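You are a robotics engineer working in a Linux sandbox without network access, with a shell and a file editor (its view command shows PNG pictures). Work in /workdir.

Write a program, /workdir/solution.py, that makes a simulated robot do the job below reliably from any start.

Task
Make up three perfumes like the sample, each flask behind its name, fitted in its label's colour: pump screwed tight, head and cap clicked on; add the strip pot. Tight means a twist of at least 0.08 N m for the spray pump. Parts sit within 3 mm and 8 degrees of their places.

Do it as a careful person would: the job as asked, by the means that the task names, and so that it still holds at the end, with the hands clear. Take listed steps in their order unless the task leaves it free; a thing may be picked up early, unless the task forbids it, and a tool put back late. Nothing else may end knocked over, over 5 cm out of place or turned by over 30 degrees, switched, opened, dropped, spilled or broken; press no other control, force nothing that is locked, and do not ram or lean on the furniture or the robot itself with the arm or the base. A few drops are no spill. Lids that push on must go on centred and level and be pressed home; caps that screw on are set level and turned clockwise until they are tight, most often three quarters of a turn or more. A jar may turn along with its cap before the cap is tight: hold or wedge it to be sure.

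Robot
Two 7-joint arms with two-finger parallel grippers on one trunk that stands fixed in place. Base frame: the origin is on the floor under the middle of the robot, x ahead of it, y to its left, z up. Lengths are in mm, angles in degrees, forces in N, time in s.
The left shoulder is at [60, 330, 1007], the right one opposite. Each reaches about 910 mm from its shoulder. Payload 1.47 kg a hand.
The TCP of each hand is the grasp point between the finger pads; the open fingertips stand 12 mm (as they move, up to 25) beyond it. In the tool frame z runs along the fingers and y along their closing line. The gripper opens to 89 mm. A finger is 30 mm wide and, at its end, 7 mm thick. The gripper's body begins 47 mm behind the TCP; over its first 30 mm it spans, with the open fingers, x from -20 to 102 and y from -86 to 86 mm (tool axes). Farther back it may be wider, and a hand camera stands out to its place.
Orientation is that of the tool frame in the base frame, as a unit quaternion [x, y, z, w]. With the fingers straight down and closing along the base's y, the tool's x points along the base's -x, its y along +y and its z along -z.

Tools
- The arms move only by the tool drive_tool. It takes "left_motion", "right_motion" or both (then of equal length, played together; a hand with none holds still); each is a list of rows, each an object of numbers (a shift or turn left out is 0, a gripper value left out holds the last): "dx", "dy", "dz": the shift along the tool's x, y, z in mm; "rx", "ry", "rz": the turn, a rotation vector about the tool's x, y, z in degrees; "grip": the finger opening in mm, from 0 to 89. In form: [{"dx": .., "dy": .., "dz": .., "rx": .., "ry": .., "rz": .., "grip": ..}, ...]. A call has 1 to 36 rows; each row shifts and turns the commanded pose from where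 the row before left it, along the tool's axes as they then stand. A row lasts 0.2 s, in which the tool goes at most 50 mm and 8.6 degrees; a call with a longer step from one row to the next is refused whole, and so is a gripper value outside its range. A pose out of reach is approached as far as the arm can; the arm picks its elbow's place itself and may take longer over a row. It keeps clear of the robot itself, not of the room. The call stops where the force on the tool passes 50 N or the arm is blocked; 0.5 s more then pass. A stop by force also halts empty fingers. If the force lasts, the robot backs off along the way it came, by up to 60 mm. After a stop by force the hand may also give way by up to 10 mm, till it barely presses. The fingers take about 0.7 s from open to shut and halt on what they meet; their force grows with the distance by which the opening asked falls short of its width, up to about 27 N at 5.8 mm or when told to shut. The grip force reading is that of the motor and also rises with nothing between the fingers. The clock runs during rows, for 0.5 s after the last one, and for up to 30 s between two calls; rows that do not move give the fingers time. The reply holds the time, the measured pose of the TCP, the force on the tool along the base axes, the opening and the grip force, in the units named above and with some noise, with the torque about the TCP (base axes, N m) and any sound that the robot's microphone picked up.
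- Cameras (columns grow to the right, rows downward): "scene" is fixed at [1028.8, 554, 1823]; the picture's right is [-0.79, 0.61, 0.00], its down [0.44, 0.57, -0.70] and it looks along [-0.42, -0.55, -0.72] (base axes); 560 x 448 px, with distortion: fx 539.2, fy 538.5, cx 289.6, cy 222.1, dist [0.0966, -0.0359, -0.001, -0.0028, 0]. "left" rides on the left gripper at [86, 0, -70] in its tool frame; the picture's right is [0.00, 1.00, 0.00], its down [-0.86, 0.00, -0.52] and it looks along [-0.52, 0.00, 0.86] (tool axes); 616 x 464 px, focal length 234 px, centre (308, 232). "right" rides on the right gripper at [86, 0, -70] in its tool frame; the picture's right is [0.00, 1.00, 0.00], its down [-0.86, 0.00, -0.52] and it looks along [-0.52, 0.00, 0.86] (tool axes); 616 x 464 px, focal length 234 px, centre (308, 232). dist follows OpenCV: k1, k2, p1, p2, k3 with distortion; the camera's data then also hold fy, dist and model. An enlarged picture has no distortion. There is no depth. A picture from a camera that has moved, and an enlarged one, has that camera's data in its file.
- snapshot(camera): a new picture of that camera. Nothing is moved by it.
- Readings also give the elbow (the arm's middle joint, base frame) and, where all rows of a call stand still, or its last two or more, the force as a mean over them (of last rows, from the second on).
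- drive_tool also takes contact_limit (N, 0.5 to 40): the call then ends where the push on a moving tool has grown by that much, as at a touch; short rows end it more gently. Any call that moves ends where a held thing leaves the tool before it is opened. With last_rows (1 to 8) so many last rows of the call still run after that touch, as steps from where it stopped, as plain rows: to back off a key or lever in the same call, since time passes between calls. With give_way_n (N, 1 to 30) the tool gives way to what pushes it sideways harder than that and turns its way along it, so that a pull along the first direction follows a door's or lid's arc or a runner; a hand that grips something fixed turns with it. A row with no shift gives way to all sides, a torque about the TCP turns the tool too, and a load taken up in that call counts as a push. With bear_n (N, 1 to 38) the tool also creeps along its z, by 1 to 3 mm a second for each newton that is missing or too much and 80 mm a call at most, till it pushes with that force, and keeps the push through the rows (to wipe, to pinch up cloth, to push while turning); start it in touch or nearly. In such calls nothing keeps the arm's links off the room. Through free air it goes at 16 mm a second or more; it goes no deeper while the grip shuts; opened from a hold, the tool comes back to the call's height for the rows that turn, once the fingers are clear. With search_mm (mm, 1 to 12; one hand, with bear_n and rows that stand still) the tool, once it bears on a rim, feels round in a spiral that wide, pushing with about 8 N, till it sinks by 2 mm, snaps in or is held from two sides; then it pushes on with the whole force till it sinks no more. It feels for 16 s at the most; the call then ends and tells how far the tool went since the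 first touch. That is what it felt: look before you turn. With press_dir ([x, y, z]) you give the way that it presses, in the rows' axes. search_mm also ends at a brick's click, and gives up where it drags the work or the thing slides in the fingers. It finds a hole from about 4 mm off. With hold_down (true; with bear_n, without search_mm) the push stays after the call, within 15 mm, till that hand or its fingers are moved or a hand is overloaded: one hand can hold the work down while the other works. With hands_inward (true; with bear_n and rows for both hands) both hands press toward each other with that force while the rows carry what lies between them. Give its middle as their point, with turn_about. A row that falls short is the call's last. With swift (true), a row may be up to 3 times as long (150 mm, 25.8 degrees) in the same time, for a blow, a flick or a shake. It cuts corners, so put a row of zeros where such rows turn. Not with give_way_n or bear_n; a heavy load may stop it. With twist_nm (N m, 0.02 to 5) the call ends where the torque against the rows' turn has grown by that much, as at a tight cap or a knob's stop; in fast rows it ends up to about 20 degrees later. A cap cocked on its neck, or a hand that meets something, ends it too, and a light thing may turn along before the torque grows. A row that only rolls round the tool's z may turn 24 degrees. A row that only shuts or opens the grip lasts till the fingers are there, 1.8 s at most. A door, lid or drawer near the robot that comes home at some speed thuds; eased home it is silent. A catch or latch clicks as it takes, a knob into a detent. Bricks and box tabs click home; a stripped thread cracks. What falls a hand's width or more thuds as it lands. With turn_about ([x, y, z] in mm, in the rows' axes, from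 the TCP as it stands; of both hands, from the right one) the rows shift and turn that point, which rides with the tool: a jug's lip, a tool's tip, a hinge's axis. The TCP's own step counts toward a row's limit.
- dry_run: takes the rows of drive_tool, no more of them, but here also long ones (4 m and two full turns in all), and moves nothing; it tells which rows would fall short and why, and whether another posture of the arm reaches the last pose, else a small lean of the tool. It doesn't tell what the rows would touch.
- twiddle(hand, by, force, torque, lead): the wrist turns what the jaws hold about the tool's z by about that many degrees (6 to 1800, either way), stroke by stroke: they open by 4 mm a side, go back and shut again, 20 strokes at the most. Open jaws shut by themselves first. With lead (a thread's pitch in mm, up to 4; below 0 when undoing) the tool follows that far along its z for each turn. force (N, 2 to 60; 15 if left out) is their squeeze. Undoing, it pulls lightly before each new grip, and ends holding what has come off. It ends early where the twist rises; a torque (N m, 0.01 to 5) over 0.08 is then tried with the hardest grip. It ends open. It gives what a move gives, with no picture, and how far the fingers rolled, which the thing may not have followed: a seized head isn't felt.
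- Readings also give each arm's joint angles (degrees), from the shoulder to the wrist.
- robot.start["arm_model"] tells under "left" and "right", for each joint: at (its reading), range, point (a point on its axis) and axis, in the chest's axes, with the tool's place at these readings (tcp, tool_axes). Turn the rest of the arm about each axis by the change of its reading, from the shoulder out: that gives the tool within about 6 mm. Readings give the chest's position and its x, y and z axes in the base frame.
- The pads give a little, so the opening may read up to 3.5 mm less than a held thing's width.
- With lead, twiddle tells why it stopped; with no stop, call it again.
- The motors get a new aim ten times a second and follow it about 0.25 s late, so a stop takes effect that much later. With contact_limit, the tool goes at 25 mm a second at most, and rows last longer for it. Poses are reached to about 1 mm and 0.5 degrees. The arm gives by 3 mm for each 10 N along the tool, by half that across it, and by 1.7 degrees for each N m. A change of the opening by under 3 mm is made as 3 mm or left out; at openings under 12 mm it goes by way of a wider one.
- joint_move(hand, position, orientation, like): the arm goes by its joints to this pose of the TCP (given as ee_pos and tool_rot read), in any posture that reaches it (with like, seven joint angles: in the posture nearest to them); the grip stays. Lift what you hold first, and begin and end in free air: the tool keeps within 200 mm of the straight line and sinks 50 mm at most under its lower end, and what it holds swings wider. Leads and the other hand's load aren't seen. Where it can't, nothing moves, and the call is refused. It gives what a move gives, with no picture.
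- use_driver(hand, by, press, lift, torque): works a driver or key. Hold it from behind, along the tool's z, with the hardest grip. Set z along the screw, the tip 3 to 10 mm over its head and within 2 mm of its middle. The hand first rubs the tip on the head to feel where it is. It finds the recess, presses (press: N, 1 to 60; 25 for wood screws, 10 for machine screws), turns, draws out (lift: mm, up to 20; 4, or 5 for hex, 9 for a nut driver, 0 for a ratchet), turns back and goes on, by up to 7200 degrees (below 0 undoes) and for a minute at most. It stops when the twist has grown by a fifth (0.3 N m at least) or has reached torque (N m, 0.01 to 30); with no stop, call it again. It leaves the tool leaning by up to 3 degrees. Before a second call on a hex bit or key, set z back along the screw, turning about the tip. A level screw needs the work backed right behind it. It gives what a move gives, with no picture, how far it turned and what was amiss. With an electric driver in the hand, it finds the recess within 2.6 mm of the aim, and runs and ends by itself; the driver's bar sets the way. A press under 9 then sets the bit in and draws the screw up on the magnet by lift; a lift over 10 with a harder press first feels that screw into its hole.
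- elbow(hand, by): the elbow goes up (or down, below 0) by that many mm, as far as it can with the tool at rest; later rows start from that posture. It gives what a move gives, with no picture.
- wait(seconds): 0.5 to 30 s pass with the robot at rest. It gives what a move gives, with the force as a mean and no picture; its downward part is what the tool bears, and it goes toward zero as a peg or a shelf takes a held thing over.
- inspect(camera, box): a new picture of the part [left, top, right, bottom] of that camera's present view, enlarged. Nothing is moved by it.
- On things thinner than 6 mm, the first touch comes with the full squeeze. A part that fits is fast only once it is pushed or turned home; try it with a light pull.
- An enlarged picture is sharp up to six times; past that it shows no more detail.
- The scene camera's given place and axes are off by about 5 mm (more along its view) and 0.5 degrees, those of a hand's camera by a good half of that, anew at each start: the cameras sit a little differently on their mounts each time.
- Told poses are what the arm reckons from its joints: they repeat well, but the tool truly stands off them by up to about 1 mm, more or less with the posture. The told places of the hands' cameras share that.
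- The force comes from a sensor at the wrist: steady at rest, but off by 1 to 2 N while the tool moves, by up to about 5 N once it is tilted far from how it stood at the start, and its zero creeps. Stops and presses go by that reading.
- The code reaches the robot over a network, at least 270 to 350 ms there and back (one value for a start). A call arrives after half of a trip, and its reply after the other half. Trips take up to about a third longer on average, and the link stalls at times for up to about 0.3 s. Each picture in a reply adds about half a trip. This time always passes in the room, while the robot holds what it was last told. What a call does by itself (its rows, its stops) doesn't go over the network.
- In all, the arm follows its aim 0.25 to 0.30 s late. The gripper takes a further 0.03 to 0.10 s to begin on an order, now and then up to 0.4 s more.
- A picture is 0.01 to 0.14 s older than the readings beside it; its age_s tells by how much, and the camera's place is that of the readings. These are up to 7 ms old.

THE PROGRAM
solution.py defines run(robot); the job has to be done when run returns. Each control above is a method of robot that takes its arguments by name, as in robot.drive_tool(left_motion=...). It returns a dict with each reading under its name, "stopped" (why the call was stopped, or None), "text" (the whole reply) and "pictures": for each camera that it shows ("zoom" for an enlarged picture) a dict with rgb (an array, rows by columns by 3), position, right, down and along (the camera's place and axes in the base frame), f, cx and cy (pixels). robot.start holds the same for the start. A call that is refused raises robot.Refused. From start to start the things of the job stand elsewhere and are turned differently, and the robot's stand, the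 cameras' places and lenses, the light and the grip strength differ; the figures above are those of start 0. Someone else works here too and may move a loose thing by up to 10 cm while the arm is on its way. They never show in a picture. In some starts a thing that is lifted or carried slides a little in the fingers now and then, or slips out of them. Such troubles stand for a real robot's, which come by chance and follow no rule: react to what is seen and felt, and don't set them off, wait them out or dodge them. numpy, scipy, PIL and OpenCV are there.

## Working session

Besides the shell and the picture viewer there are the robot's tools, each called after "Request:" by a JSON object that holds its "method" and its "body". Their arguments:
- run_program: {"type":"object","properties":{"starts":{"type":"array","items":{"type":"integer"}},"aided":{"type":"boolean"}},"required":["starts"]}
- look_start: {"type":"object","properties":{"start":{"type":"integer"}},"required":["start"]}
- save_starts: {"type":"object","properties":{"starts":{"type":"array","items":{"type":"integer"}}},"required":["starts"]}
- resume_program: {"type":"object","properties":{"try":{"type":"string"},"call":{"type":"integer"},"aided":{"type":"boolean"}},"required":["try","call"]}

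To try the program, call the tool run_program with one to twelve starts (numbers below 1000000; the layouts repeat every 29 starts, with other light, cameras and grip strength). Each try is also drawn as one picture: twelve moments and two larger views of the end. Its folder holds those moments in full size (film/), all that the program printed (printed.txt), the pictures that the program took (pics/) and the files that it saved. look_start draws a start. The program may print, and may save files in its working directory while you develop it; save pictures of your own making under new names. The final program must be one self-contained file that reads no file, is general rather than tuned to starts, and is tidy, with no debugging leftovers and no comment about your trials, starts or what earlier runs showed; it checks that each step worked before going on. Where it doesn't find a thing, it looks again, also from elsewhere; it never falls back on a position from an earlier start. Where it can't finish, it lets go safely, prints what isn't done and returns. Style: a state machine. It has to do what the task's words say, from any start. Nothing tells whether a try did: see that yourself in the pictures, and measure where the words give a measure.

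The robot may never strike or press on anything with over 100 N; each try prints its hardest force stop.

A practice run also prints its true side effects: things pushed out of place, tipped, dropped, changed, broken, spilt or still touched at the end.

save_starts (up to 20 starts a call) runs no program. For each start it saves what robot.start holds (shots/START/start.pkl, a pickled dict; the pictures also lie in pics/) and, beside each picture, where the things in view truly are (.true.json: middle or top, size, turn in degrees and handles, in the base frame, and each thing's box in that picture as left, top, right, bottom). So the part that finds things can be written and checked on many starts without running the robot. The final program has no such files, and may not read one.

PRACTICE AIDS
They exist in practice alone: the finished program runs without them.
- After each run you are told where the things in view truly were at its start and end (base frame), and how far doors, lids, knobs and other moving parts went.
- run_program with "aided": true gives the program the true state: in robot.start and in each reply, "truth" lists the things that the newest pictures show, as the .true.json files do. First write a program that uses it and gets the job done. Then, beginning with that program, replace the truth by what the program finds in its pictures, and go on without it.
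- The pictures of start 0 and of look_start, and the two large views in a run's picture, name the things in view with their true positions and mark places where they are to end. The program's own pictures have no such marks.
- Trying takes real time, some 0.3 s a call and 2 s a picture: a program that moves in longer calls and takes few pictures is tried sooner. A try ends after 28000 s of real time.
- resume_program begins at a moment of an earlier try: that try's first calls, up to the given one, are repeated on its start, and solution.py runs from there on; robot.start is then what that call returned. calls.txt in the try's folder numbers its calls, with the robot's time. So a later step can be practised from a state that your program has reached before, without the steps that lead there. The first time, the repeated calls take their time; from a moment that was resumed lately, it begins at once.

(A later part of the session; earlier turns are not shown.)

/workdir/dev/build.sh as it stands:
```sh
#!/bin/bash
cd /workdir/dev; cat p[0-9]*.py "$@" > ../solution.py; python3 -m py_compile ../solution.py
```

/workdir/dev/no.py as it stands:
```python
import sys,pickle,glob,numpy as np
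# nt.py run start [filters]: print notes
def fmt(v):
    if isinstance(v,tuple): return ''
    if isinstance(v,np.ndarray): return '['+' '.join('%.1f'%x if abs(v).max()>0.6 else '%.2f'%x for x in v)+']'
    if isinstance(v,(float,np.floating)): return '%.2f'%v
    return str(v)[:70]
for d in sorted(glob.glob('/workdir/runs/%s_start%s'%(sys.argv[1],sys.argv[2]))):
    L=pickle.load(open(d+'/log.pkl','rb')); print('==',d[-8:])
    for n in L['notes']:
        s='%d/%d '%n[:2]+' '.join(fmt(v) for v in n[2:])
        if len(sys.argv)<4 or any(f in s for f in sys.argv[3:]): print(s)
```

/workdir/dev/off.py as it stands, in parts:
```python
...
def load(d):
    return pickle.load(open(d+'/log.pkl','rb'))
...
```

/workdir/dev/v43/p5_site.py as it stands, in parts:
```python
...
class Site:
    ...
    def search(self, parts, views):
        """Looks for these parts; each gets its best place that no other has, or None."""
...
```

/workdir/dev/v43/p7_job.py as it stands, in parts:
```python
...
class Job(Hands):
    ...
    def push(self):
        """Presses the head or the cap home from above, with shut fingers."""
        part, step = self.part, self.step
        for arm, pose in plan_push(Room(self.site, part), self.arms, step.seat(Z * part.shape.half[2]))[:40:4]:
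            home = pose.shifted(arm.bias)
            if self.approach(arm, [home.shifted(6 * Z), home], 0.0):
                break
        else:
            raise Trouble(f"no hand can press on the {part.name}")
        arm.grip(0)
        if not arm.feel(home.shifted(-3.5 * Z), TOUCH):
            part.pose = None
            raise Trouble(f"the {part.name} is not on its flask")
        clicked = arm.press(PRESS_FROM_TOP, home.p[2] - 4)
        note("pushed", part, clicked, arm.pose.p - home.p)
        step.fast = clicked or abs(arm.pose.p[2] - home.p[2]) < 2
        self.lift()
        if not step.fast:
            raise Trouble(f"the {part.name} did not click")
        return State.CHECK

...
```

View /workdir/v/m.png

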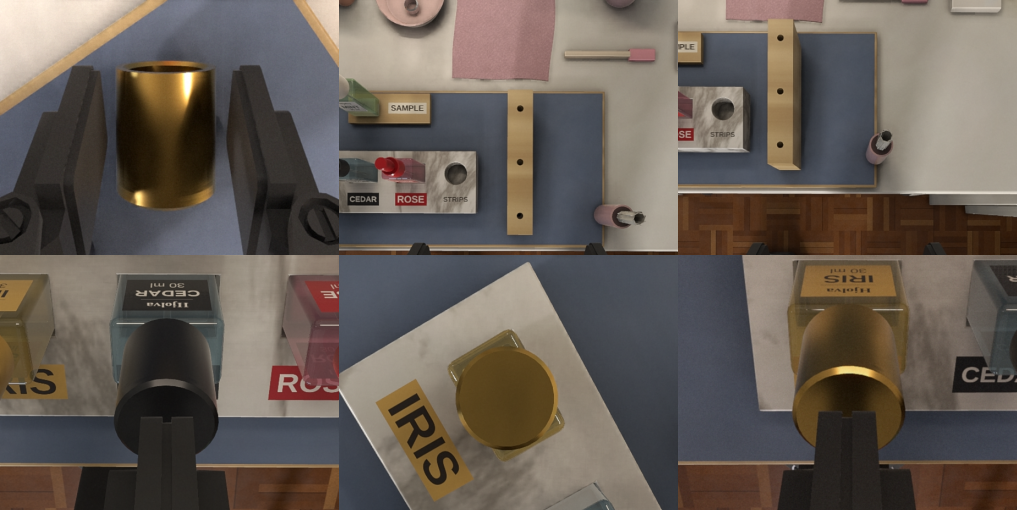

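```bash
cd /workdir/dev; cat > t36.py <<'EOF'
import pickle,glob,re,collections,numpy as np
C=collections.Counter(); S=collections.Counter(); Dr=collections.Counter(); late=[]
for f in sorted(glob.glob('/workdir/runs/0[23][0-9]_start*/log.pkl')):
    L=pickle.load(open(f,'rb')); prev=None
    for c in L['calls']:
        if c['name']=='drive_tool':
            h=[k for k in c['kw'] if 'motion' in k][0]; n=c['kw'][h]; h=h[:-7]
            for w in('crack','thud'):
                if w in c['extra']: S[w,c['state'].split()[0]]+=1
            if 'contact_limit' in c['kw']:
                st=c['read']['stopped']
                if c['state'].startswith('push'):
                    m=re.search(r'row (\d+)',st or ''); C[c['state'].split()[-1],n-int(m.group(1)) if m else st and st[:40]]+=1
                if not st:
                    d=np.linalg.norm(np.array(c['read'][h+'_contact_force'])-prev['read'][h+'_contact_force'])
                    if d>3.5: late.append((f[14:-8],c['state'],round(d,1)))
        if c['name']=='dry_run' and 'every row' not in c['extra']: Dr[c['state'].split()[0],re.sub(r'[\d.]+','N',c['extra'])[:130]]+=1
        prev=c
print(C,S,late,sep='\n')
for k,v in Dr.most_common(12): print(v,k)
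print([k for k in Dr if k[0]=='carry'])
EOF
python3 t36.py; ls ../runs/031_start238/pics | grep png | tail -28 | tr '\n' ' '
```

```text
Counter({('cap', 0): 73, ('head', 0): 2})
Counter({('thud', 'carry'): 30})
[]
1 ('look', 'right hand would fall short: row N (row N: joint N at its end (N is at the shoulder); short by N mm and N degrees; another posture')
[]
495_zoom.png 498_zoom.png 502_zoom.png 504_zoom.png 536_zoom.png 541_zoom.png 546_zoom.png 548_zoom.png 563_zoom.png 566_zoom.png 569_zoom.png 572_zoom.png 577_zoom.png 581_zoom.png 585_zoom.png 588_zoom.png 593_zoom.png 597_zoom.png 599_zoom.png 630_zoom.png 633_zoom.png 637_zoom.png 639_zoom.png 647_zoom.png 650_zoom.png 651_zoom.png 652_zoom.png 653_zoom.png 
```

```bash
cd /workdir/dev; grep -c joint_move ../runs/031_start*/calls.txt | sed 's/.*start//' | tr '\n' ' '; grep -B12 joint_move ../runs/031_start238/calls.txt | tr '\n' ';'; cat > t37.py <<'EOF'
import pickle,glob,numpy as np
print(pickle.load(open('/workdir/shots/0/start.pkl','rb'))['arm_model']['left']['range'])
R=[]
for f in sorted(glob.glob('/workdir/runs/0[23][0-9]_start*/log.pkl')):
    L=pickle.load(open(f,'rb'))
    if len(L['calls'])<300: continue
    for h in('left','right'):
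        J=np.array([c['read'][h+'_joint angles'] for c in L['calls']]); R.append((abs(J[:,2]).max(),f[14:-8],h,abs(J).max(0).round().tolist(),sum(c['name']=='joint_move' for c in L['calls'])))
for r in sorted(R)[::-1][:10]: print(r)
print(np.percentile([r[0] for r in R],[25,50,75,90]))
L=pickle.load(open('/workdir/runs/032_start238/log.pkl','rb')); last=None
for c in L['calls']:
    if c['state']!=last and c['state'].endswith('cap'): print(c['state'],np.round(c['read']['left_joint angles']).astype(int))
    last=c['state']
EOF
python3 t37.py
```

```text
212/calls.txt:0 213/calls.txt:2 214/calls.txt:1 215/calls.txt:1 216/calls.txt:1 217/calls.txt:0 218/calls.txt:1 223/calls.txt:0 226/calls.txt:1 229/calls.txt:1 233/calls.txt:1 238/calls.txt:2 111 191.5 s drive_tool;112 192.7 s drive_tool;113 194.2 s drive_tool;114 194.5 s inspect;115 195.2 s dry_run;116 200.7 s drive_tool;117 201.8 s drive_tool;118 202.1 s dry_run;119 206.5 s drive_tool;120 206.8 s inspect;121 208.1 s dry_run;122 211.7 s drive_tool;123 214.2 s joint_move;--;496 932.2 s inspect;497 933.8 s drive_tool;498 934.1 s dry_run;499 934.5 s dry_run;500 935.5 s drive_tool;501 936.0 s dry_run;502 939.6 s drive_tool;503 942.0 s drive_tool;504 943.3 s drive_tool;505 944.8 s drive_tool;506 945.1 s dry_run;507 949.4 s drive_tool;508 953.5 s joint_move;[[-175.0, 175.0], [-116.0, 118.0], [-175.0, 175.0], [-3.0, 181.0], [-175.0, 175.0], [-95.0, 178.0], [-175.0, 175.0]]
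(np.float64(161.1), '022_start16', 'right', [134.0, 60.0, 161.0, 164.0, 65.0, 88.0, 142.0], 3)
(np.float64(158.6), '021_start12', 'left', [123.0, 70.0, 159.0, 159.0, 77.0, 102.0, 146.0], 5)
(np.float64(158.5), '022_start28', 'left', [147.0, 59.0, 158.0, 171.0, 73.0, 98.0, 156.0], 5)
(np.float64(158.4), '022_start4', 'right', [139.0, 61.0, 158.0, 171.0, 55.0, 104.0, 142.0], 5)
(np.float64(158.1), '021_start3', 'left', [138.0, 59.0, 158.0, 159.0, 72.0, 102.0, 140.0], 3)
(np.float64(158.1), '021_start13', 'right', [130.0, 77.0, 158.0, 162.0, 102.0, 88.0, 140.0], 3)
(np.float64(157.8), '021_start13', 'left', [131.0, 75.0, 158.0, 142.0, 73.0, 118.0, 142.0], 3)
(np.float64(157.4), '022_start8', 'left', [121.0, 66.0, 157.0, 160.0, 60.0, 109.0, 136.0], 2)
(np.float64(157.4), '022_start24', 'left', [122.0, 86.0, 157.0, 160.0, 96.0, 101.0, 144.0], 4)
(np.float64(156.9), '021_start8', 'left', [121.0, 59.0, 157.0, 159.0, 82.0, 94.0, 144.0], 3)
[ 56.125  94.9   139.05  157.4  ]
look gold cap [ 33 -46 -38 126 -26  92   2]
plan gold cap [ 54  16 -46 118  22  32 -16]
pick gold cap [ 37  45 -38  81  30  63  -5]
carry gold cap [ 36  48 -36  83  31  59  -6]
set gold cap [ 46  33 -25  84  15  67 -56]
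release gold cap [ 46  35 -23  87  16  60 -56]
push gold cap [ 46  33 -24  85  14  64 -56]
check gold cap [ 45  33 -23  85  13  65 -55]
look black cap [ 45  33 -23  85  13  65 -55]
plan black cap [ 22  14 -24 113  32  53 -92]
pick black cap [ 40  30 -33 103  20  52 -37]
carry black cap [ 38  33 -31 104  22  48 -38]
set black cap [ 46  40 -21  71  14  71 -49]
release black cap [ 46  42 -20  76  14  65 -50]
push black cap [ 46  40 -20  73  13  69 -49]
check black cap [ 24 -42 -34 127 -22  90  -3]
look red cap [ 24 -42 -34 127 -22  90  -3]
plan red cap [ 28 -10  -7 142 -24  34  56]
pick red cap [ 22  11 -12 128  17  36 -63]
carry red cap [ 24  15 -14 129  22  31 -67]
set red cap [ 41  38  -6  75  10  58 -29]
release red cap [ 40  40  -6  78  10  53 -29]
push red cap [ 40  39  -6  75   9  57 -29]
check red cap [ 13 -38 -27 127 -16  87  -8]
```

```bash
cd /workdir/dev; sed -i 's/arm.feel(home.shifted(-3.5 \* Z), TOUCH)/arm.feel(home.shifted(-5.5 * Z), TOUCH)/' p7_job.py; grep -n "5.5 \* Z" p7_job.py; ./build.sh dbg.py
```

```text
501:        if not arm.feel(home.shifted(-5.5 * Z), TOUCH):
```

Request:
{"method": "run_program", "body": {"starts": [219,220,221,222,224,225,227,228,230,231,232,236], "aided": true}}

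```text
start 219: the program ran to its end; ended at 907 s after 501 calls; force stops 0; side effects: none; picture: runs/033_start219/film.png
truly, at the start (base frame, mm): iris flask middle [671.0, 80.0, 799.0], turned 133.0 degrees; cedar flask middle [736.0, 90.0, 799.0], turned -110.0 degrees; rose flask middle [596.0, 90.0, 799.0], turned -82.0 degrees; strip pot middle [730.0, -237.0, 809.0], turned 144.0 degrees; spray pump middle [733.0, -290.0, 805.0], turned -90.0 degrees; spray head middle [587.0, -355.0, 774.0], turned -90.0 degrees; flask cap middle [736.0, 168.0, 786.0], turned -90.0 degrees; spray pump middle [597.0, -290.0, 805.0], turned -90.0 degrees; spray head middle [637.0, -355.0, 774.0], turned -90.0 degrees; flask cap middle [652.0, 170.0, 782.0], turned 11.0 degrees; spray pump middle [665.0, -290.0, 805.0], turned -90.0 degrees; spray head middle [687.0, -355.0, 774.0], turned -90.0 degrees; flask cap middle [596.0, 187.0, 782.0], turned -2.0 degrees
truly, at the end (base frame, mm): iris flask middle [655.0, -8.0, 807.0], turned 90.0 degrees; cedar flask middle [655.0, -74.0, 807.0], turned -90.0 degrees; rose flask middle [655.0, -140.0, 807.0], turned -90.0 degrees; strip pot middle [654.0, -201.0, 817.0], turned -124.0 degrees; spray pump middle [655.0, -8.0, 819.0], turned -59.0 degrees; flask cap middle [655.0, -8.0, 847.0], turned -180.0 degrees; spray pump middle [655.0, -74.0, 819.0], turned -166.0 degrees; flask cap middle [655.0, -74.0, 847.0], turned -138.0 degrees; spray pump middle [655.0, -140.0, 819.0], turned -45.0 degrees; flask cap middle [655.0, -140.0, 847.0], turned -154.0 degrees
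truly, parts that move: palette lid turns from 0 (shut) to 115 (open) degrees: -0 at the start, -0 to -0 on the way, -0 at the end; right bench drawer slides from 0 (shut) to 280 (open) mm: 0 at the start, 0 to 0 on the way, 0 at the end; left bench drawer slides from 0 (shut) to 280 (open) mm: 0 at the start, 0 to 0 on the way, 0 at the end
done: three perfumes and the strip pot are on the stand
calls 501 t 906.6 cpu 51

start 220: the program ran to its end; ended at 1285 s after 739 calls; force stops 0; side effects: none; picture: runs/033_start220/film.png
truly, at the start (base frame, mm): iris flask middle [666.0, 140.0, 799.0], turned -75.0 degrees; cedar flask middle [736.0, 140.0, 799.0], turned -110.0 degrees; rose flask middle [596.0, 140.0, 799.0], turned -82.0 degrees; strip pot middle [701.0, -425.0, 775.0], turned 2.0 degrees; spray pump middle [733.0, -240.0, 805.0], turned -90.0 degrees; spray head middle [574.0, -316.0, 774.0], turned 7.0 degrees; flask cap middle [721.0, 209.0, 782.0], turned 134.0 degrees; spray pump middle [597.0, -240.0, 805.0], turned -90.0 degrees; spray head middle [637.0, -305.0, 774.0], turned -90.0 degrees; flask cap middle [666.0, 218.0, 786.0], turned -90.0 degrees; spray pump middle [665.0, -240.0, 805.0], turned -90.0 degrees; spray head middle [687.0, -305.0, 774.0], turned -90.0 degrees; flask cap middle [596.0, 218.0, 786.0], turned -90.0 degrees
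truly, at the end (base frame, mm): iris flask middle [657.0, 41.0, 807.0], turned -90.0 degrees; cedar flask middle [656.0, -25.0, 807.0], turned -90.0 degrees; rose flask middle [656.0, -91.0, 807.0], turned -90.0 degrees; strip pot middle [655.0, -152.0, 817.0], turned 101.0 degrees; spray pump middle [657.0, 41.0, 819.0], turned -121.0 degrees; spray head middle [657.0, 41.0, 852.0], turned 108.0 degrees; flask cap middle [657.0, 41.0, 847.0], turned 63.0 degrees; spray pump middle [656.0, -25.0, 819.0], turned -155.0 degrees; flask cap middle [656.0, -25.0, 847.0], turned -75.0 degrees; spray pump middle [656.0, -91.0, 819.0], turned -112.0 degrees; flask cap middle [656.0, -91.0, 847.0], turned 166.0 degrees
truly, parts that move: palette lid turns from 0 (shut) to 115 (open) degrees: -0 at the start, -0 to -0 on the way, -0 at the end; right bench drawer slides from 0 (shut) to 280 (open) mm: 0 at the start, 0 to 0 on the way, 0 at the end; left bench drawer slides from 0 (shut) to 280 (open) mm: 0 at the start, 0 to 0 on the way, 0 at the end
[504] set: the gold cap does not go to its place
done: three perfumes and the strip pot are on the stand
calls 739 t 1284.5 cpu 70

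start 221: the program ran to its end; ended at 922 s after 509 calls; force stops 0; side effects: none; picture: runs/033_start221/film.png
truly, at the start (base frame, mm): iris flask middle [616.0, 90.0, 799.0], turned -75.0 degrees; cedar flask middle [691.0, 79.0, 799.0], turned 12.0 degrees; rose flask middle [553.0, 75.0, 799.0], turned -78.0 degrees; strip pot middle [720.0, -404.0, 809.0], turned -164.0 degrees; spray pump middle [683.0, -290.0, 805.0], turned -90.0 degrees; spray head middle [537.0, -355.0, 774.0], turned -90.0 degrees; flask cap middle [686.0, 168.0, 786.0], turned -90.0 degrees; spray pump middle [547.0, -290.0, 805.0], turned -90.0 degrees; spray head middle [587.0, -355.0, 774.0], turned -90.0 degrees; flask cap middle [616.0, 168.0, 786.0], turned -90.0 degrees; spray pump middle [615.0, -290.0, 805.0], turned -90.0 degrees; spray head middle [637.0, -355.0, 774.0], turned -90.0 degrees; flask cap middle [546.0, 168.0, 786.0], turned -90.0 degrees; nail polish cap middle [760.0, 311.0, 799.0], turned -88.0 degrees; perfume stand middle [592.0, -100.0, 779.0], turned -90.0 degrees; nail polish cap middle [762.0, 357.0, 799.0], turned -102.0 degrees
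truly, at the end (base frame, mm): iris flask middle [605.0, -8.0, 807.0], turned -90.0 degrees; cedar flask middle [605.0, -74.0, 807.0], turned -90.0 degrees; rose flask middle [605.0, -140.0, 807.0], turned -89.0 degrees; strip pot middle [604.0, -202.0, 817.0], turned -134.0 degrees; spray pump middle [605.0, -8.0, 819.0], turned -88.0 degrees; flask cap middle [605.0, -8.0, 847.0], turned -106.0 degrees; flask cap middle [605.0, -74.0, 847.0], turned -76.0 degrees; spray pump middle [605.0, -140.0, 819.0], turned -58.0 degrees; flask cap middle [605.0, -140.0, 847.0], turned -24.0 degrees
truly, parts that move: palette lid turns from 0 (shut) to 115 (open) degrees: -0 at the start, -0 to -0 on the way, -0 at the end; right bench drawer slides from 0 (shut) to 280 (open) mm: 0 at the start, 0 to 0 on the way, 0 at the end; left bench drawer slides from 0 (shut) to 280 (open) mm: 0 at the start, 0 to 0 on the way, 0 at the end; face brush head turns from 0 (shut) to 360 (open) degrees: 0 at the start, 0 to 0 on the way, 0 at the end
done: three perfumes and the strip pot are on the stand
calls 509 t 921.6 cpu 55

start 222: the program ran to its end; ended at 1027 s after 537 calls; force stops 0; side effects: none; picture: runs/033_start222/film.png
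truly, at the start (base frame, mm): iris flask middle [666.0, 140.0, 799.0], turned -75.0 degrees; cedar flask middle [736.0, 140.0, 799.0], turned -110.0 degrees; rose flask middle [587.0, 132.0, 799.0], turned -58.0 degrees; strip pot middle [850.0, -247.0, 775.0], turned -94.0 degrees; spray pump middle [733.0, -240.0, 805.0], turned -90.0 degrees; spray head middle [590.0, -290.0, 774.0], turned -82.0 degrees; flask cap middle [736.0, 218.0, 786.0], turned -90.0 degrees; spray pump middle [597.0, -240.0, 805.0], turned -90.0 degrees; spray head middle [637.0, -305.0, 774.0], turned -90.0 degrees; flask cap middle [666.0, 218.0, 786.0], turned -90.0 degrees; spray pump middle [665.0, -240.0, 805.0], turned -90.0 degrees; spray head middle [684.0, -295.0, 774.0], turned -117.0 degrees; flask cap middle [583.0, 228.0, 782.0], turned -164.0 degrees; perfume stand middle [642.0, -50.0, 779.0], turned -90.0 degrees; craft board middle [665.0, -50.0, 787.0], turned -90.0 degrees; sample spray middle [752.0, -18.0, 818.0], turned -90.0 degrees
truly, at the end (base frame, mm): iris flask middle [656.0, 41.0, 807.0], turned -90.0 degrees; cedar flask middle [655.0, -25.0, 807.0], turned -90.0 degrees; rose flask middle [655.0, -90.0, 807.0], turned -90.0 degrees; strip pot middle [654.0, -152.0, 817.0], turned -86.0 degrees; spray pump middle [656.0, 41.0, 819.0], turned -92.0 degrees; spray head middle [656.0, 41.0, 852.0], turned 20.0 degrees; flask cap middle [656.0, 41.0, 847.0], turned 164.0 degrees; spray pump middle [655.0, -25.0, 819.0], turned -27.0 degrees; flask cap middle [655.0, -25.0, 847.0], turned -94.0 degrees; spray pump middle [655.0, -90.0, 819.0], turned -43.0 degrees; flask cap middle [655.0, -90.0, 847.0], turned 177.0 degrees
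truly, parts that move: palette lid turns from 0 (shut) to 115 (open) degrees: -0 at the start, -0 to -0 on the way, -0 at the end; right bench drawer slides from 0 (shut) to 280 (open) mm: 0 at the start, 0 to 0 on the way, 0 at the end; left bench drawer slides from 0 (shut) to 280 (open) mm: 0 at the start, 0 to 0 on the way, 0 at the end; face brush head turns from 0 (shut) to 360 (open) degrees: 0 at the start, 0 to 0 on the way, 0 at the end
done: three perfumes and the strip pot are on the stand
calls 537 t 1026.7 cpu 60

start 224: the program ran to its end; ended at 1099 s after 571 calls; force stops 0; side effects: none; picture: runs/033_start224/film.png
truly, at the start (base frame, mm): iris flask middle [619.0, 173.0, 799.0], turned 97.0 degrees; cedar flask middle [686.0, 190.0, 799.0], turned -110.0 degrees; rose flask middle [565.0, 172.0, 799.0], turned -23.0 degrees; strip pot middle [802.0, -151.0, 775.0], turned 88.0 degrees; spray pump middle [683.0, -190.0, 805.0], turned -90.0 degrees; spray head middle [537.0, -255.0, 774.0], turned -90.0 degrees; flask cap middle [686.0, 268.0, 786.0], turned -90.0 degrees; spray pump middle [547.0, -190.0, 805.0], turned -90.0 degrees; spray head middle [587.0, -255.0, 774.0], turned -90.0 degrees; flask cap middle [620.0, 278.0, 782.0], turned -130.0 degrees; spray pump middle [615.0, -190.0, 805.0], turned -90.0 degrees; spray head middle [620.0, -241.0, 774.0], turned -116.0 degrees; flask cap middle [554.0, 284.0, 782.0], turned -156.0 degrees; perfume stand middle [592.0, 0.0, 779.0], turned -90.0 degrees; craft board middle [615.0, 0.0, 787.0], turned -90.0 degrees; sample spray middle [703.0, 32.0, 818.0], turned -90.0 degrees
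truly, at the end (base frame, mm): iris flask middle [604.0, 92.0, 807.0], turned 91.0 degrees; cedar flask middle [605.0, 26.0, 807.0], turned 90.0 degrees; rose flask middle [604.0, -40.0, 807.0], turned -90.0 degrees; strip pot middle [605.0, -103.0, 817.0], turned 96.0 degrees; spray pump middle [604.0, 92.0, 819.0], turned -163.0 degrees; flask cap middle [604.0, 92.0, 847.0], turned 164.0 degrees; flask cap middle [605.0, 26.0, 847.0], turned -139.0 degrees; spray pump middle [604.0, -40.0, 819.0], turned -135.0 degrees; flask cap middle [604.0, -40.0, 847.0], turned -46.0 degrees
truly, parts that move: palette lid turns from 0 (shut) to 115 (open) degrees: -0 at the start, -0 to -0 on the way, -0 at the end; right bench drawer slides from 0 (shut) to 280 (open) mm: 0 at the start, 0 to 0 on the way, 0 at the end; face brush head turns from 0 (shut) to 360 (open) degrees: 0 at the start, 0 to 0 on the way, 0 at the end; left bench drawer slides from 0 (shut) to 280 (open) mm: 0 at the start, 0 to 0 on the way, 0 at the end; face brush button slides from 0 (shut) to 2 (open) mm: -0 at the start, -0 to -0 on the way, -0 at the end
[314] carry: there is no way for the gold head
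done: three perfumes and the strip pot are on the stand
calls 571 t 1098.7 cpu 70

start 225: the program ran to its end; ended at 1833 s after 1069 calls; force stops 0; side effects: none; picture: runs/033_start225/film.png
truly, at the start (base frame, mm): iris flask middle [716.0, 140.0, 799.0], turned -75.0 degrees; cedar flask middle [767.0, 136.0, 799.0], turned 74.0 degrees; rose flask middle [633.0, 134.0, 799.0], turned 6.0 degrees; strip pot middle [734.0, -425.0, 775.0], turned 2.0 degrees; spray pump middle [783.0, -240.0, 805.0], turned -90.0 degrees; spray head middle [637.0, -305.0, 774.0], turned -90.0 degrees; flask cap middle [774.0, 232.0, 782.0], turned 116.0 degrees; spray pump middle [647.0, -240.0, 805.0], turned -90.0 degrees; spray head middle [687.0, -305.0, 774.0], turned -90.0 degrees; flask cap middle [698.0, 235.0, 782.0], turned 158.0 degrees; spray pump middle [715.0, -240.0, 805.0], turned -90.0 degrees; spray head middle [737.0, -285.0, 774.0], turned 41.0 degrees; flask cap middle [646.0, 218.0, 786.0], turned -90.0 degrees
truly, at the end (base frame, mm): iris flask middle [706.0, 42.0, 807.0], turned -89.0 degrees; cedar flask middle [706.0, -25.0, 807.0], turned 90.0 degrees; rose flask middle [706.0, -90.0, 807.0], turned 90.0 degrees; strip pot middle [705.0, -151.0, 817.0], turned 10.0 degrees; spray pump middle [706.0, 42.0, 819.0], turned -57.0 degrees; spray head middle [706.0, 42.0, 852.0], turned -119.0 degrees; flask cap middle [706.0, 42.0, 847.0], turned 90.0 degrees; spray pump middle [706.0, -25.0, 819.0], turned -64.0 degrees; flask cap middle [706.0, -25.0, 847.0], turned -161.0 degrees; spray pump middle [706.0, -90.0, 819.0], turned -16.0 degrees; spray head middle [706.0, -90.0, 852.0], turned 122.0 degrees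; flask cap middle [646.0, 218.0, 786.0], turned -90.0 degrees
truly, parts that move: palette lid turns from 0 (shut) to 115 (open) degrees: -0 at the start, -0 to -0 on the way, -0 at the end; face brush head turns from 0 (shut) to 360 (open) degrees: 0 at the start, 0 to 0 on the way, 0 at the end; right bench drawer slides from 0 (shut) to 280 (open) mm: 0 at the start, 0 to 0 on the way, 0 at the end; left bench drawer slides from 0 (shut) to 280 (open) mm: 0 at the start, 0 to 0 on the way, 0 at the end
[442] push: the right hand was stopped: stopped in row 1 (right hand): the arm was blocked; the commanded pose is now the measured one
look: the red head is not where it was seen
look: the red head is not where it was seen
look: the red head is not where it was seen
look: the red head is not where it was seen
look: the red head is not where it was seen
look: the red head is not where it was seen
look: the red head is not where it was seen
look: the red head is not where it was seen
look: the red head is not where it was seen
look: the red head is not where it was seen
look: the red head is not where it was seen
[1006] set: the strip pot does not go to its place
not done: red head, red cap
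calls 1069 t 1832.8 cpu 135

start 227: the program ran to its end; ended at 1022 s after 575 calls; force stops 0; side effects: none; picture: runs/033_start227/film.png
truly, at the start (base frame, mm): iris flask middle [651.0, 186.0, 799.0], turned -115.0 degrees; cedar flask middle [735.0, 190.0, 799.0], turned -110.0 degrees; rose flask middle [595.0, 190.0, 799.0], turned -82.0 degrees; strip pot middle [566.0, -315.0, 809.0], turned 176.0 degrees; spray pump middle [734.0, -190.0, 805.0], turned -90.0 degrees; spray head middle [588.0, -255.0, 774.0], turned -90.0 degrees; flask cap middle [723.0, 284.0, 782.0], turned -174.0 degrees; spray pump middle [598.0, -190.0, 805.0], turned -90.0 degrees; spray head middle [638.0, -255.0, 774.0], turned -90.0 degrees; flask cap middle [665.0, 268.0, 786.0], turned -90.0 degrees; spray pump middle [666.0, -190.0, 805.0], turned -90.0 degrees; spray head middle [691.0, -242.0, 774.0], turned 141.0 degrees; flask cap middle [612.0, 280.0, 782.0], turned -6.0 degrees; nail polish cap middle [810.0, 411.0, 799.0], turned -88.0 degrees; nail polish cap middle [812.0, 457.0, 799.0], turned -102.0 degrees; nail polish bottle middle [810.0, 411.0, 782.0], turned -88.0 degrees
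truly, at the end (base frame, mm): iris flask middle [656.0, 92.0, 807.0], turned -90.0 degrees; cedar flask middle [656.0, 26.0, 807.0], turned -90.0 degrees; rose flask middle [656.0, -40.0, 807.0], turned -90.0 degrees; strip pot middle [656.0, -102.0, 817.0], turned -64.0 degrees; spray pump middle [656.0, 92.0, 819.0], turned -118.0 degrees; flask cap middle [656.0, 92.0, 847.0], turned 88.0 degrees; flask cap middle [656.0, 25.0, 848.0], turned -150.0 degrees; spray pump middle [656.0, -40.0, 819.0], turned -24.0 degrees; flask cap middle [656.0, -40.0, 847.0], turned -45.0 degrees
truly, parts that move: palette lid turns from 0 (shut) to 115 (open) degrees: -0 at the start, -0 to -0 on the way, -0 at the end; right bench drawer slides from 0 (shut) to 280 (open) mm: 0 at the start, 0 to 0 on the way, 0 at the end; left bench drawer slides from 0 (shut) to 280 (open) mm: 0 at the start, 0 to 0 on the way, 0 at the end
look: the red cap is not where it was seen
done: three perfumes and the strip pot are on the stand
calls 575 t 1021.5 cpu 59

start 228: the program ran to its end; ended at 954 s after 495 calls; force stops 0; side effects: none; picture: runs/033_start228/film.png
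truly, at the start (base frame, mm): iris flask middle [672.0, 208.0, 799.0], turned 17.0 degrees; cedar flask middle [736.0, 190.0, 799.0], turned -110.0 degrees; rose flask middle [596.0, 190.0, 799.0], turned -82.0 degrees; strip pot middle [715.0, -64.0, 809.0], turned 84.0 degrees; spray pump middle [733.0, -190.0, 805.0], turned -90.0 degrees; spray head middle [587.0, -255.0, 774.0], turned -90.0 degrees; flask cap middle [736.0, 268.0, 786.0], turned -90.0 degrees; spray pump middle [597.0, -190.0, 805.0], turned -90.0 degrees; spray head middle [637.0, -255.0, 774.0], turned -90.0 degrees; flask cap middle [666.0, 268.0, 786.0], turned -90.0 degrees; spray pump middle [665.0, -190.0, 805.0], turned -90.0 degrees; spray head middle [687.0, -255.0, 774.0], turned -90.0 degrees; flask cap middle [596.0, 268.0, 786.0], turned -90.0 degrees; perfume stand middle [643.0, 0.0, 779.0], turned -90.0 degrees; craft board middle [665.0, 0.0, 787.0], turned -90.0 degrees; sample spray middle [753.0, 32.0, 818.0], turned -90.0 degrees
truly, at the end (base frame, mm): iris flask middle [655.0, 91.0, 807.0], turned 90.0 degrees; cedar flask middle [655.0, 25.0, 807.0], turned -90.0 degrees; rose flask middle [655.0, -40.0, 807.0], turned -90.0 degrees; strip pot middle [655.0, -103.0, 817.0], turned 129.0 degrees; spray pump middle [655.0, 91.0, 819.0], turned -58.0 degrees; spray head middle [655.0, 91.0, 852.0], turned -144.0 degrees; flask cap middle [655.0, 91.0, 847.0], turned -135.0 degrees; spray pump middle [655.0, 25.0, 819.0], turned 42.0 degrees; flask cap middle [655.0, 25.0, 847.0], turned 180.0 degrees; spray pump middle [655.0, -40.0, 819.0], turned -178.0 degrees; flask cap middle [655.0, -40.0, 847.0], turned -101.0 degrees
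truly, parts that move: palette lid turns from 0 (shut) to 115 (open) degrees: -0 at the start, -0 to -0 on the way, -0 at the end; right bench drawer slides from 0 (shut) to 280 (open) mm: 0 at the start, 0 to 0 on the way, 0 at the end; left bench drawer slides from 0 (shut) to 280 (open) mm: 0 at the start, 0 to 0 on the way, 0 at the end
done: three perfumes and the strip pot are on the stand
calls 495 t 953.6 cpu 53

start 230: the program ran to its end; ended at 1009 s after 538 calls; force stops 0; side effects: none; picture: runs/033_start230/film.png
truly, at the start (base frame, mm): iris flask middle [616.0, 140.0, 799.0], turned -75.0 degrees; cedar flask middle [697.0, 126.0, 799.0], turned -40.0 degrees; rose flask middle [565.0, 121.0, 799.0], turned 69.0 degrees; strip pot middle [797.0, -178.0, 776.0], turned -84.0 degrees; spray pump middle [683.0, -240.0, 805.0], turned -90.0 degrees; spray head middle [559.0, -294.0, 774.0], turned 70.0 degrees; flask cap middle [686.0, 218.0, 786.0], turned -90.0 degrees; spray pump middle [547.0, -240.0, 805.0], turned -90.0 degrees; spray head middle [601.0, -312.0, 774.0], turned 162.0 degrees; flask cap middle [616.0, 218.0, 786.0], turned -90.0 degrees; spray pump middle [615.0, -240.0, 805.0], turned -90.0 degrees; spray head middle [637.0, -305.0, 774.0], turned -90.0 degrees; flask cap middle [553.0, 205.0, 782.0], turned -70.0 degrees; nail polish cap middle [760.0, 361.0, 799.0], turned -88.0 degrees; nail polish cap middle [762.0, 407.0, 799.0], turned -102.0 degrees; nail polish bottle middle [760.0, 361.0, 782.0], turned -88.0 degrees
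truly, at the end (base frame, mm): iris flask middle [606.0, 41.0, 807.0], turned -90.0 degrees; cedar flask middle [605.0, -24.0, 807.0], turned -90.0 degrees; rose flask middle [604.0, -91.0, 807.0], turned 90.0 degrees; strip pot middle [604.0, -152.0, 817.0], turned -65.0 degrees; spray pump middle [606.0, 41.0, 819.0], turned -138.0 degrees; flask cap middle [606.0, 41.0, 847.0], turned -91.0 degrees; flask cap middle [605.0, -24.0, 847.0], turned -52.0 degrees; flask cap middle [604.0, -91.0, 847.0], turned -154.0 degrees
truly, parts that move: palette lid turns from 0 (shut) to 115 (open) degrees: -0 at the start, -0 to -0 on the way, -0 at the end; right bench drawer slides from 0 (shut) to 280 (open) mm: 0 at the start, 0 to 0 on the way, 0 at the end; left bench drawer slides from 0 (shut) to 280 (open) mm: 0 at the start, 0 to 0 on the way, 0 at the end; face brush head turns from 0 (shut) to 360 (open) degrees: 0 at the start, 0 to 0 on the way, 0 at the end
done: three perfumes and the strip pot are on the stand
calls 538 t 1008.6 cpu 62

start 231: the program ran to its end; ended at 1092 s after 578 calls; force stops 0; side effects: none; picture: runs/033_start231/film.png
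truly, at the start (base frame, mm): iris flask middle [616.0, 240.0, 799.0], turned -75.0 degrees; cedar flask middle [686.0, 240.0, 799.0], turned -110.0 degrees; rose flask middle [546.0, 240.0, 799.0], turned -82.0 degrees; strip pot middle [729.0, -361.0, 801.0], turned 13.0 degrees; spray pump middle [683.0, -140.0, 805.0], turned -90.0 degrees; spray head middle [537.0, -205.0, 774.0], turned -90.0 degrees; flask cap middle [697.0, 337.0, 782.0], turned 179.0 degrees; spray pump middle [547.0, -140.0, 805.0], turned -90.0 degrees; spray head middle [590.0, -214.0, 774.0], turned 111.0 degrees; flask cap middle [616.0, 318.0, 786.0], turned -90.0 degrees; spray pump middle [615.0, -140.0, 805.0], turned -90.0 degrees; spray head middle [637.0, -205.0, 774.0], turned -90.0 degrees; flask cap middle [546.0, 318.0, 786.0], turned -90.0 degrees; perfume stand middle [593.0, 50.0, 779.0], turned -90.0 degrees; craft board middle [615.0, 50.0, 787.0], turned -90.0 degrees
truly, at the end (base frame, mm): iris flask middle [605.0, 141.0, 807.0], turned -90.0 degrees; cedar flask middle [605.0, 75.0, 807.0], turned 90.0 degrees; rose flask middle [604.0, 9.0, 807.0], turned -90.0 degrees; strip pot middle [604.0, -53.0, 817.0], turned 165.0 degrees; spray pump middle [605.0, 141.0, 819.0], turned -135.0 degrees; spray head middle [605.0, 141.0, 852.0], turned -120.0 degrees; flask cap middle [605.0, 141.0, 847.0], turned 87.0 degrees; spray pump middle [605.0, 75.0, 819.0], turned -116.0 degrees; flask cap middle [605.0, 75.0, 847.0], turned 166.0 degrees; spray pump middle [604.0, 9.0, 819.0], turned -176.0 degrees; flask cap middle [604.0, 9.0, 847.0], turned -74.0 degrees
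truly, parts that move: palette lid turns from 0 (shut) to 115 (open) degrees: -0 at the start, -0 to -0 on the way, -0 at the end; right bench drawer slides from 0 (shut) to 280 (open) mm: 0 at the start, 0 to 0 on the way, 0 at the end; left bench drawer slides from 0 (shut) to 280 (open) mm: 0 at the start, 0 to 0 on the way, 0 at the end
[315] pick: the gold head is not where it was seen
done: three perfumes and the strip pot are on the stand
calls 578 t 1091.3 cpu 74

start 232: the program ran to its end; ended at 982 s after 538 calls; force stops 0; side effects: none; picture: runs/033_start232/film.png
truly, at the start (base frame, mm): iris flask middle [667.0, 51.0, 799.0], turned 59.0 degrees; cedar flask middle [736.0, 40.0, 799.0], turned -110.0 degrees; rose flask middle [590.0, 56.0, 799.0], turned 17.0 degrees; strip pot middle [675.0, -462.0, 809.0], turned -55.0 degrees; spray pump middle [733.0, -340.0, 805.0], turned -90.0 degrees; spray head middle [587.0, -405.0, 774.0], turned -90.0 degrees; flask cap middle [736.0, 118.0, 786.0], turned -90.0 degrees; spray pump middle [597.0, -340.0, 805.0], turned -90.0 degrees; spray head middle [640.0, -389.0, 774.0], turned -63.0 degrees; flask cap middle [666.0, 118.0, 786.0], turned -90.0 degrees; spray pump middle [665.0, -340.0, 805.0], turned -90.0 degrees; spray head middle [701.0, -387.0, 774.0], turned 16.0 degrees; flask cap middle [596.0, 118.0, 786.0], turned -90.0 degrees; nail polish cap middle [810.0, 261.0, 799.0], turned -88.0 degrees; nail polish cap middle [812.0, 307.0, 799.0], turned -102.0 degrees; nail polish bottle middle [810.0, 261.0, 782.0], turned -88.0 degrees
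truly, at the end (base frame, mm): iris flask middle [655.0, -58.0, 807.0], turned 90.0 degrees; cedar flask middle [655.0, -124.0, 807.0], turned -90.0 degrees; rose flask middle [655.0, -190.0, 807.0], turned -90.0 degrees; strip pot middle [654.0, -252.0, 817.0], turned 13.0 degrees; flask cap middle [655.0, -58.0, 847.0], turned -164.0 degrees; flask cap middle [655.0, -124.0, 847.0], turned -59.0 degrees; flask cap middle [655.0, -190.0, 847.0], turned -78.0 degrees
truly, parts that move: palette lid turns from 0 (shut) to 115 (open) degrees: -0 at the start, -0 to -0 on the way, -0 at the end; right bench drawer slides from 0 (shut) to 280 (open) mm: 0 at the start, 0 to 0 on the way, 0 at the end; left bench drawer slides from 0 (shut) to 280 (open) mm: 0 at the start, 0 to 0 on the way, 0 at the end
done: three perfumes and the strip pot are on the stand
calls 538 t 981.9 cpu 52

start 236: the program ran to its end; ended at 1058 s after 549 calls; force stops 0; side effects: none; picture: runs/033_start236/film.png
truly, at the start (base frame, mm): iris flask middle [615.0, 140.0, 799.0], turned -75.0 degrees; cedar flask middle [670.0, 139.0, 799.0], turned 11.0 degrees; rose flask middle [563.0, 155.0, 799.0], turned 173.0 degrees; strip pot middle [708.0, -367.0, 809.0], turned 46.0 degrees; spray pump middle [684.0, -240.0, 805.0], turned -90.0 degrees; spray head middle [540.0, -317.0, 774.0], turned -15.0 degrees; flask cap middle [686.0, 218.0, 786.0], turned -90.0 degrees; spray pump middle [548.0, -240.0, 805.0], turned -90.0 degrees; spray head middle [588.0, -305.0, 774.0], turned -90.0 degrees; flask cap middle [630.0, 223.0, 782.0], turned 46.0 degrees; spray pump middle [629.0, -271.0, 779.0], turned 133.0 degrees; spray head middle [638.0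, -305.0, 774.0], turned -90.0 degrees; flask cap middle [546.0, 218.0, 786.0], turned -90.0 degrees; nail polish cap middle [760.0, 361.0, 799.0], turned -88.0 degrees; nail polish cap middle [762.0, 407.0, 799.0], turned -102.0 degrees; tool pot middle [795.0, 310.0, 810.0], turned -90.0 degrees
truly, at the end (base frame, mm): iris flask middle [605.0, 41.0, 807.0], turned -90.0 degrees; cedar flask middle [606.0, -24.0, 807.0], turned 90.0 degrees; rose flask middle [606.0, -90.0, 807.0], turned 90.0 degrees; strip pot middle [604.0, -153.0, 817.0], turned 139.0 degrees; spray pump middle [605.0, 41.0, 819.0], turned 175.0 degrees; flask cap middle [605.0, 41.0, 847.0], turned -101.0 degrees; flask cap middle [606.0, -24.0, 847.0], turned -164.0 degrees; flask cap middle [606.0, -90.0, 847.0], turned 156.0 degrees
truly, parts that move: palette lid turns from 0 (shut) to 115 (open) degrees: -0 at the start, -0 to -0 on the way, -0 at the end; right bench drawer slides from 0 (shut) to 280 (open) mm: 0 at the start, 0 to 0 on the way, 0 at the end; left bench drawer slides from 0 (shut) to 280 (open) mm: 0 at the start, 0 to 0 on the way, 0 at the end
done: three perfumes and the strip pot are on the stand
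calls 549 t 1057.5 cpu 63
```

```bash
cd /workdir/dev; cp final_v44.txt ../solution.py; cat cl.py; python3 no.py 033 225 "red head" | grep -v "offers\|scan" | head -14; python3 cl.py 033 225 426 445
```

```text
import sys,pickle,glob,numpy as np
from scipy.spatial.transform import Rotation as Ro
# cl.py run start from to : calls
L=pickle.load(open(glob.glob('/workdir/runs/%s_start%s/log.pkl'%tuple(sys.argv[1:3]))[0],'rb'))
for c in L['calls']:
    if int(sys.argv[3])<=c['n']<=int(sys.argv[4]):
        h=([k[:-7] for k in c['kw'] if 'motion' in k]+[c['kw'].get('camera'),c['kw'].get('hand')]); h=[x for x in h if x]; h=h[0] if h else 'left'; r=c['read']
        kw=' '.join('%s=%s'%(k[:7],v) for k,v in c['kw'].items() if k not in('box','camera'))
        if c['name']=='drive_tool': print(c['n'],kw,r[h+'_ee_pos'],'F',r[h+'_contact_force'],'w',r[h+'_opening'],'J',[round(j) for j in r[h+'_joint angles']],c['extra'][:120])
        elif c['name']!='inspect': print(c['n'],c['name'],kw,c['extra'][:330])
== start225
391/46 look red head 1.00 [0.00 0.00 -0.01] 
391/46 ends red head 0.03 0.13
394/46 plan red head 0 r4.9 10/-89>10/-21 w13
395/47 there red head 0.99 [-0.24 0.03 -0.02] 1.00 
397/48 there red head 0.93 [-0.05 0.11 -0.02] 1.00 
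398/48 grip red head 13.20 13.80
402/48 set red head 0 [1.3 -0.1 0.5]
409/48 pressed red head False -1.64
412/48 set red head 1 [0.6 0.4 -5.0]
419/48 pressed red head False -5.14
476/57 look red head 0.38 [-0.4 1.6 -0.0] 
508/66 look red head 0.43 [-0.20 -0.00 0.00] 
540/75 look red head 0.40 [-1.6 0.6 -0.0] 
426 right_m=8 contact=4.0 [713.2, -87.2, 884.8] F [-0.5, -0.4, 0.0] w 0.0 J [20, 44, 2, 69, -2, 59, 7] stopped in row 8 (right hand): the force on the tool changed by as much as was asked; the commanded pose now lies on the
427 right_m=1 [713.6, -87.1, 884.7] F [-1.0, -0.8, 3.4] w 0.0 J [20, 44, 2, 69, -2, 59, 7] 
428 right_m=1 [713.4, -87.2, 884.6] F [-1.5, -0.7, 5.4] w 0.0 J [19, 44, 2, 69, -2, 58, 7] 
429 right_m=1 [713.5, -87.1, 884.4] F [-1.8, -0.8, 7.2] w 0.0 J [20, 44, 2, 69, -3, 59, 7] 
430 right_m=1 [713.7, -87.0, 884.1] F [-2.0, -1.5, 10.5] w 0.0 J [19, 44, 2, 69, -2, 59, 7] 
431 right_m=1 [713.4, -87.2, 884.0] F [-1.7, -1.5, 12.3] w 0.0 J [19, 44, 2, 70, -2, 58, 7] 
432 right_m=1 [713.7, -86.9, 883.9] F [-2.6, -1.8, 14.5] w 0.0 J [19, 44, 2, 69, -2, 59, 7] 
433 right_m=1 [713.7, -86.9, 883.8] F [-2.9, -1.9, 17.9] w 0.0 J [20, 44, 2, 69, -3, 58, 7] 
434 right_m=1 [713.7, -86.9, 883.8] F [-3.4, -2.2, 20.2] w 0.0 J [20, 44, 2, 69, -3, 58, 7] 
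435 right_m=1 [713.4, -87.0, 883.7] F [-3.3, -2.0, 22.3] w 0.0 J [20, 44, 2, 70, -3, 58, 7] 
436 right_m=1 [713.9, -87.2, 883.7] F [-4.3, -2.5, 25.4] w 0.0 J [19, 44, 2, 68, -2, 59, 7] 
437 right_m=1 [713.8, -87.2, 883.7] F [-4.0, -1.9, 27.2] w 0.0 J [20, 44, 2, 69, -3, 59, 7] 
438 right_m=1 [713.4, -87.2, 883.7] F [-2.8, -2.3, 29.9] w 0.0 J [20, 44, 2, 70, -3, 58, 7] 
439 right_m=1 [713.5, -87.1, 883.7] F [-3.6, -2.3, 32.4] w 0.0 J [19, 44, 2, 70, -3, 58, 7] 
440 right_m=1 [714.1, -87.0, 883.5] F [-5.2, -3.5, 35.7] w 0.0 J [20, 45, 2, 68, -2, 59, 7] 
441 right_m=1 [714.1, -87.1, 883.5] F [-5.6, -3.4, 37.8] w 0.0 J [19, 45, 2, 68, -2, 59, 7] 
442 right_m=1 [714.5, -86.6, 884.7] F [-1.9, -1.5, 3.3] w 0.0 J [20, 44, 2, 69, -3, 59, 7] stops so far: 1 | stopped in row 1 (right hand): the arm was blocked; the commanded pose is now the measured one
443 right_m=1 [715.4, -87.5, 884.9] F [-0.4, -0.8, 3.3] w 7.9 J [19, 44, 2, 69, -3, 58, 7] stops so far: 1
444 right_m=2 [714.6, -86.3, 897.5] F [-0.1, -0.2, -0.9] w 7.9 J [20, 44, 2, 68, -2, 60, 7] stops so far: 1
445 right_m=1 [714.5, -87.2, 900.2] F [-0.3, -0.1, -0.8] w 7.9 J [20, 43, 2, 68, -2, 61, 7] stops so far: 1
```

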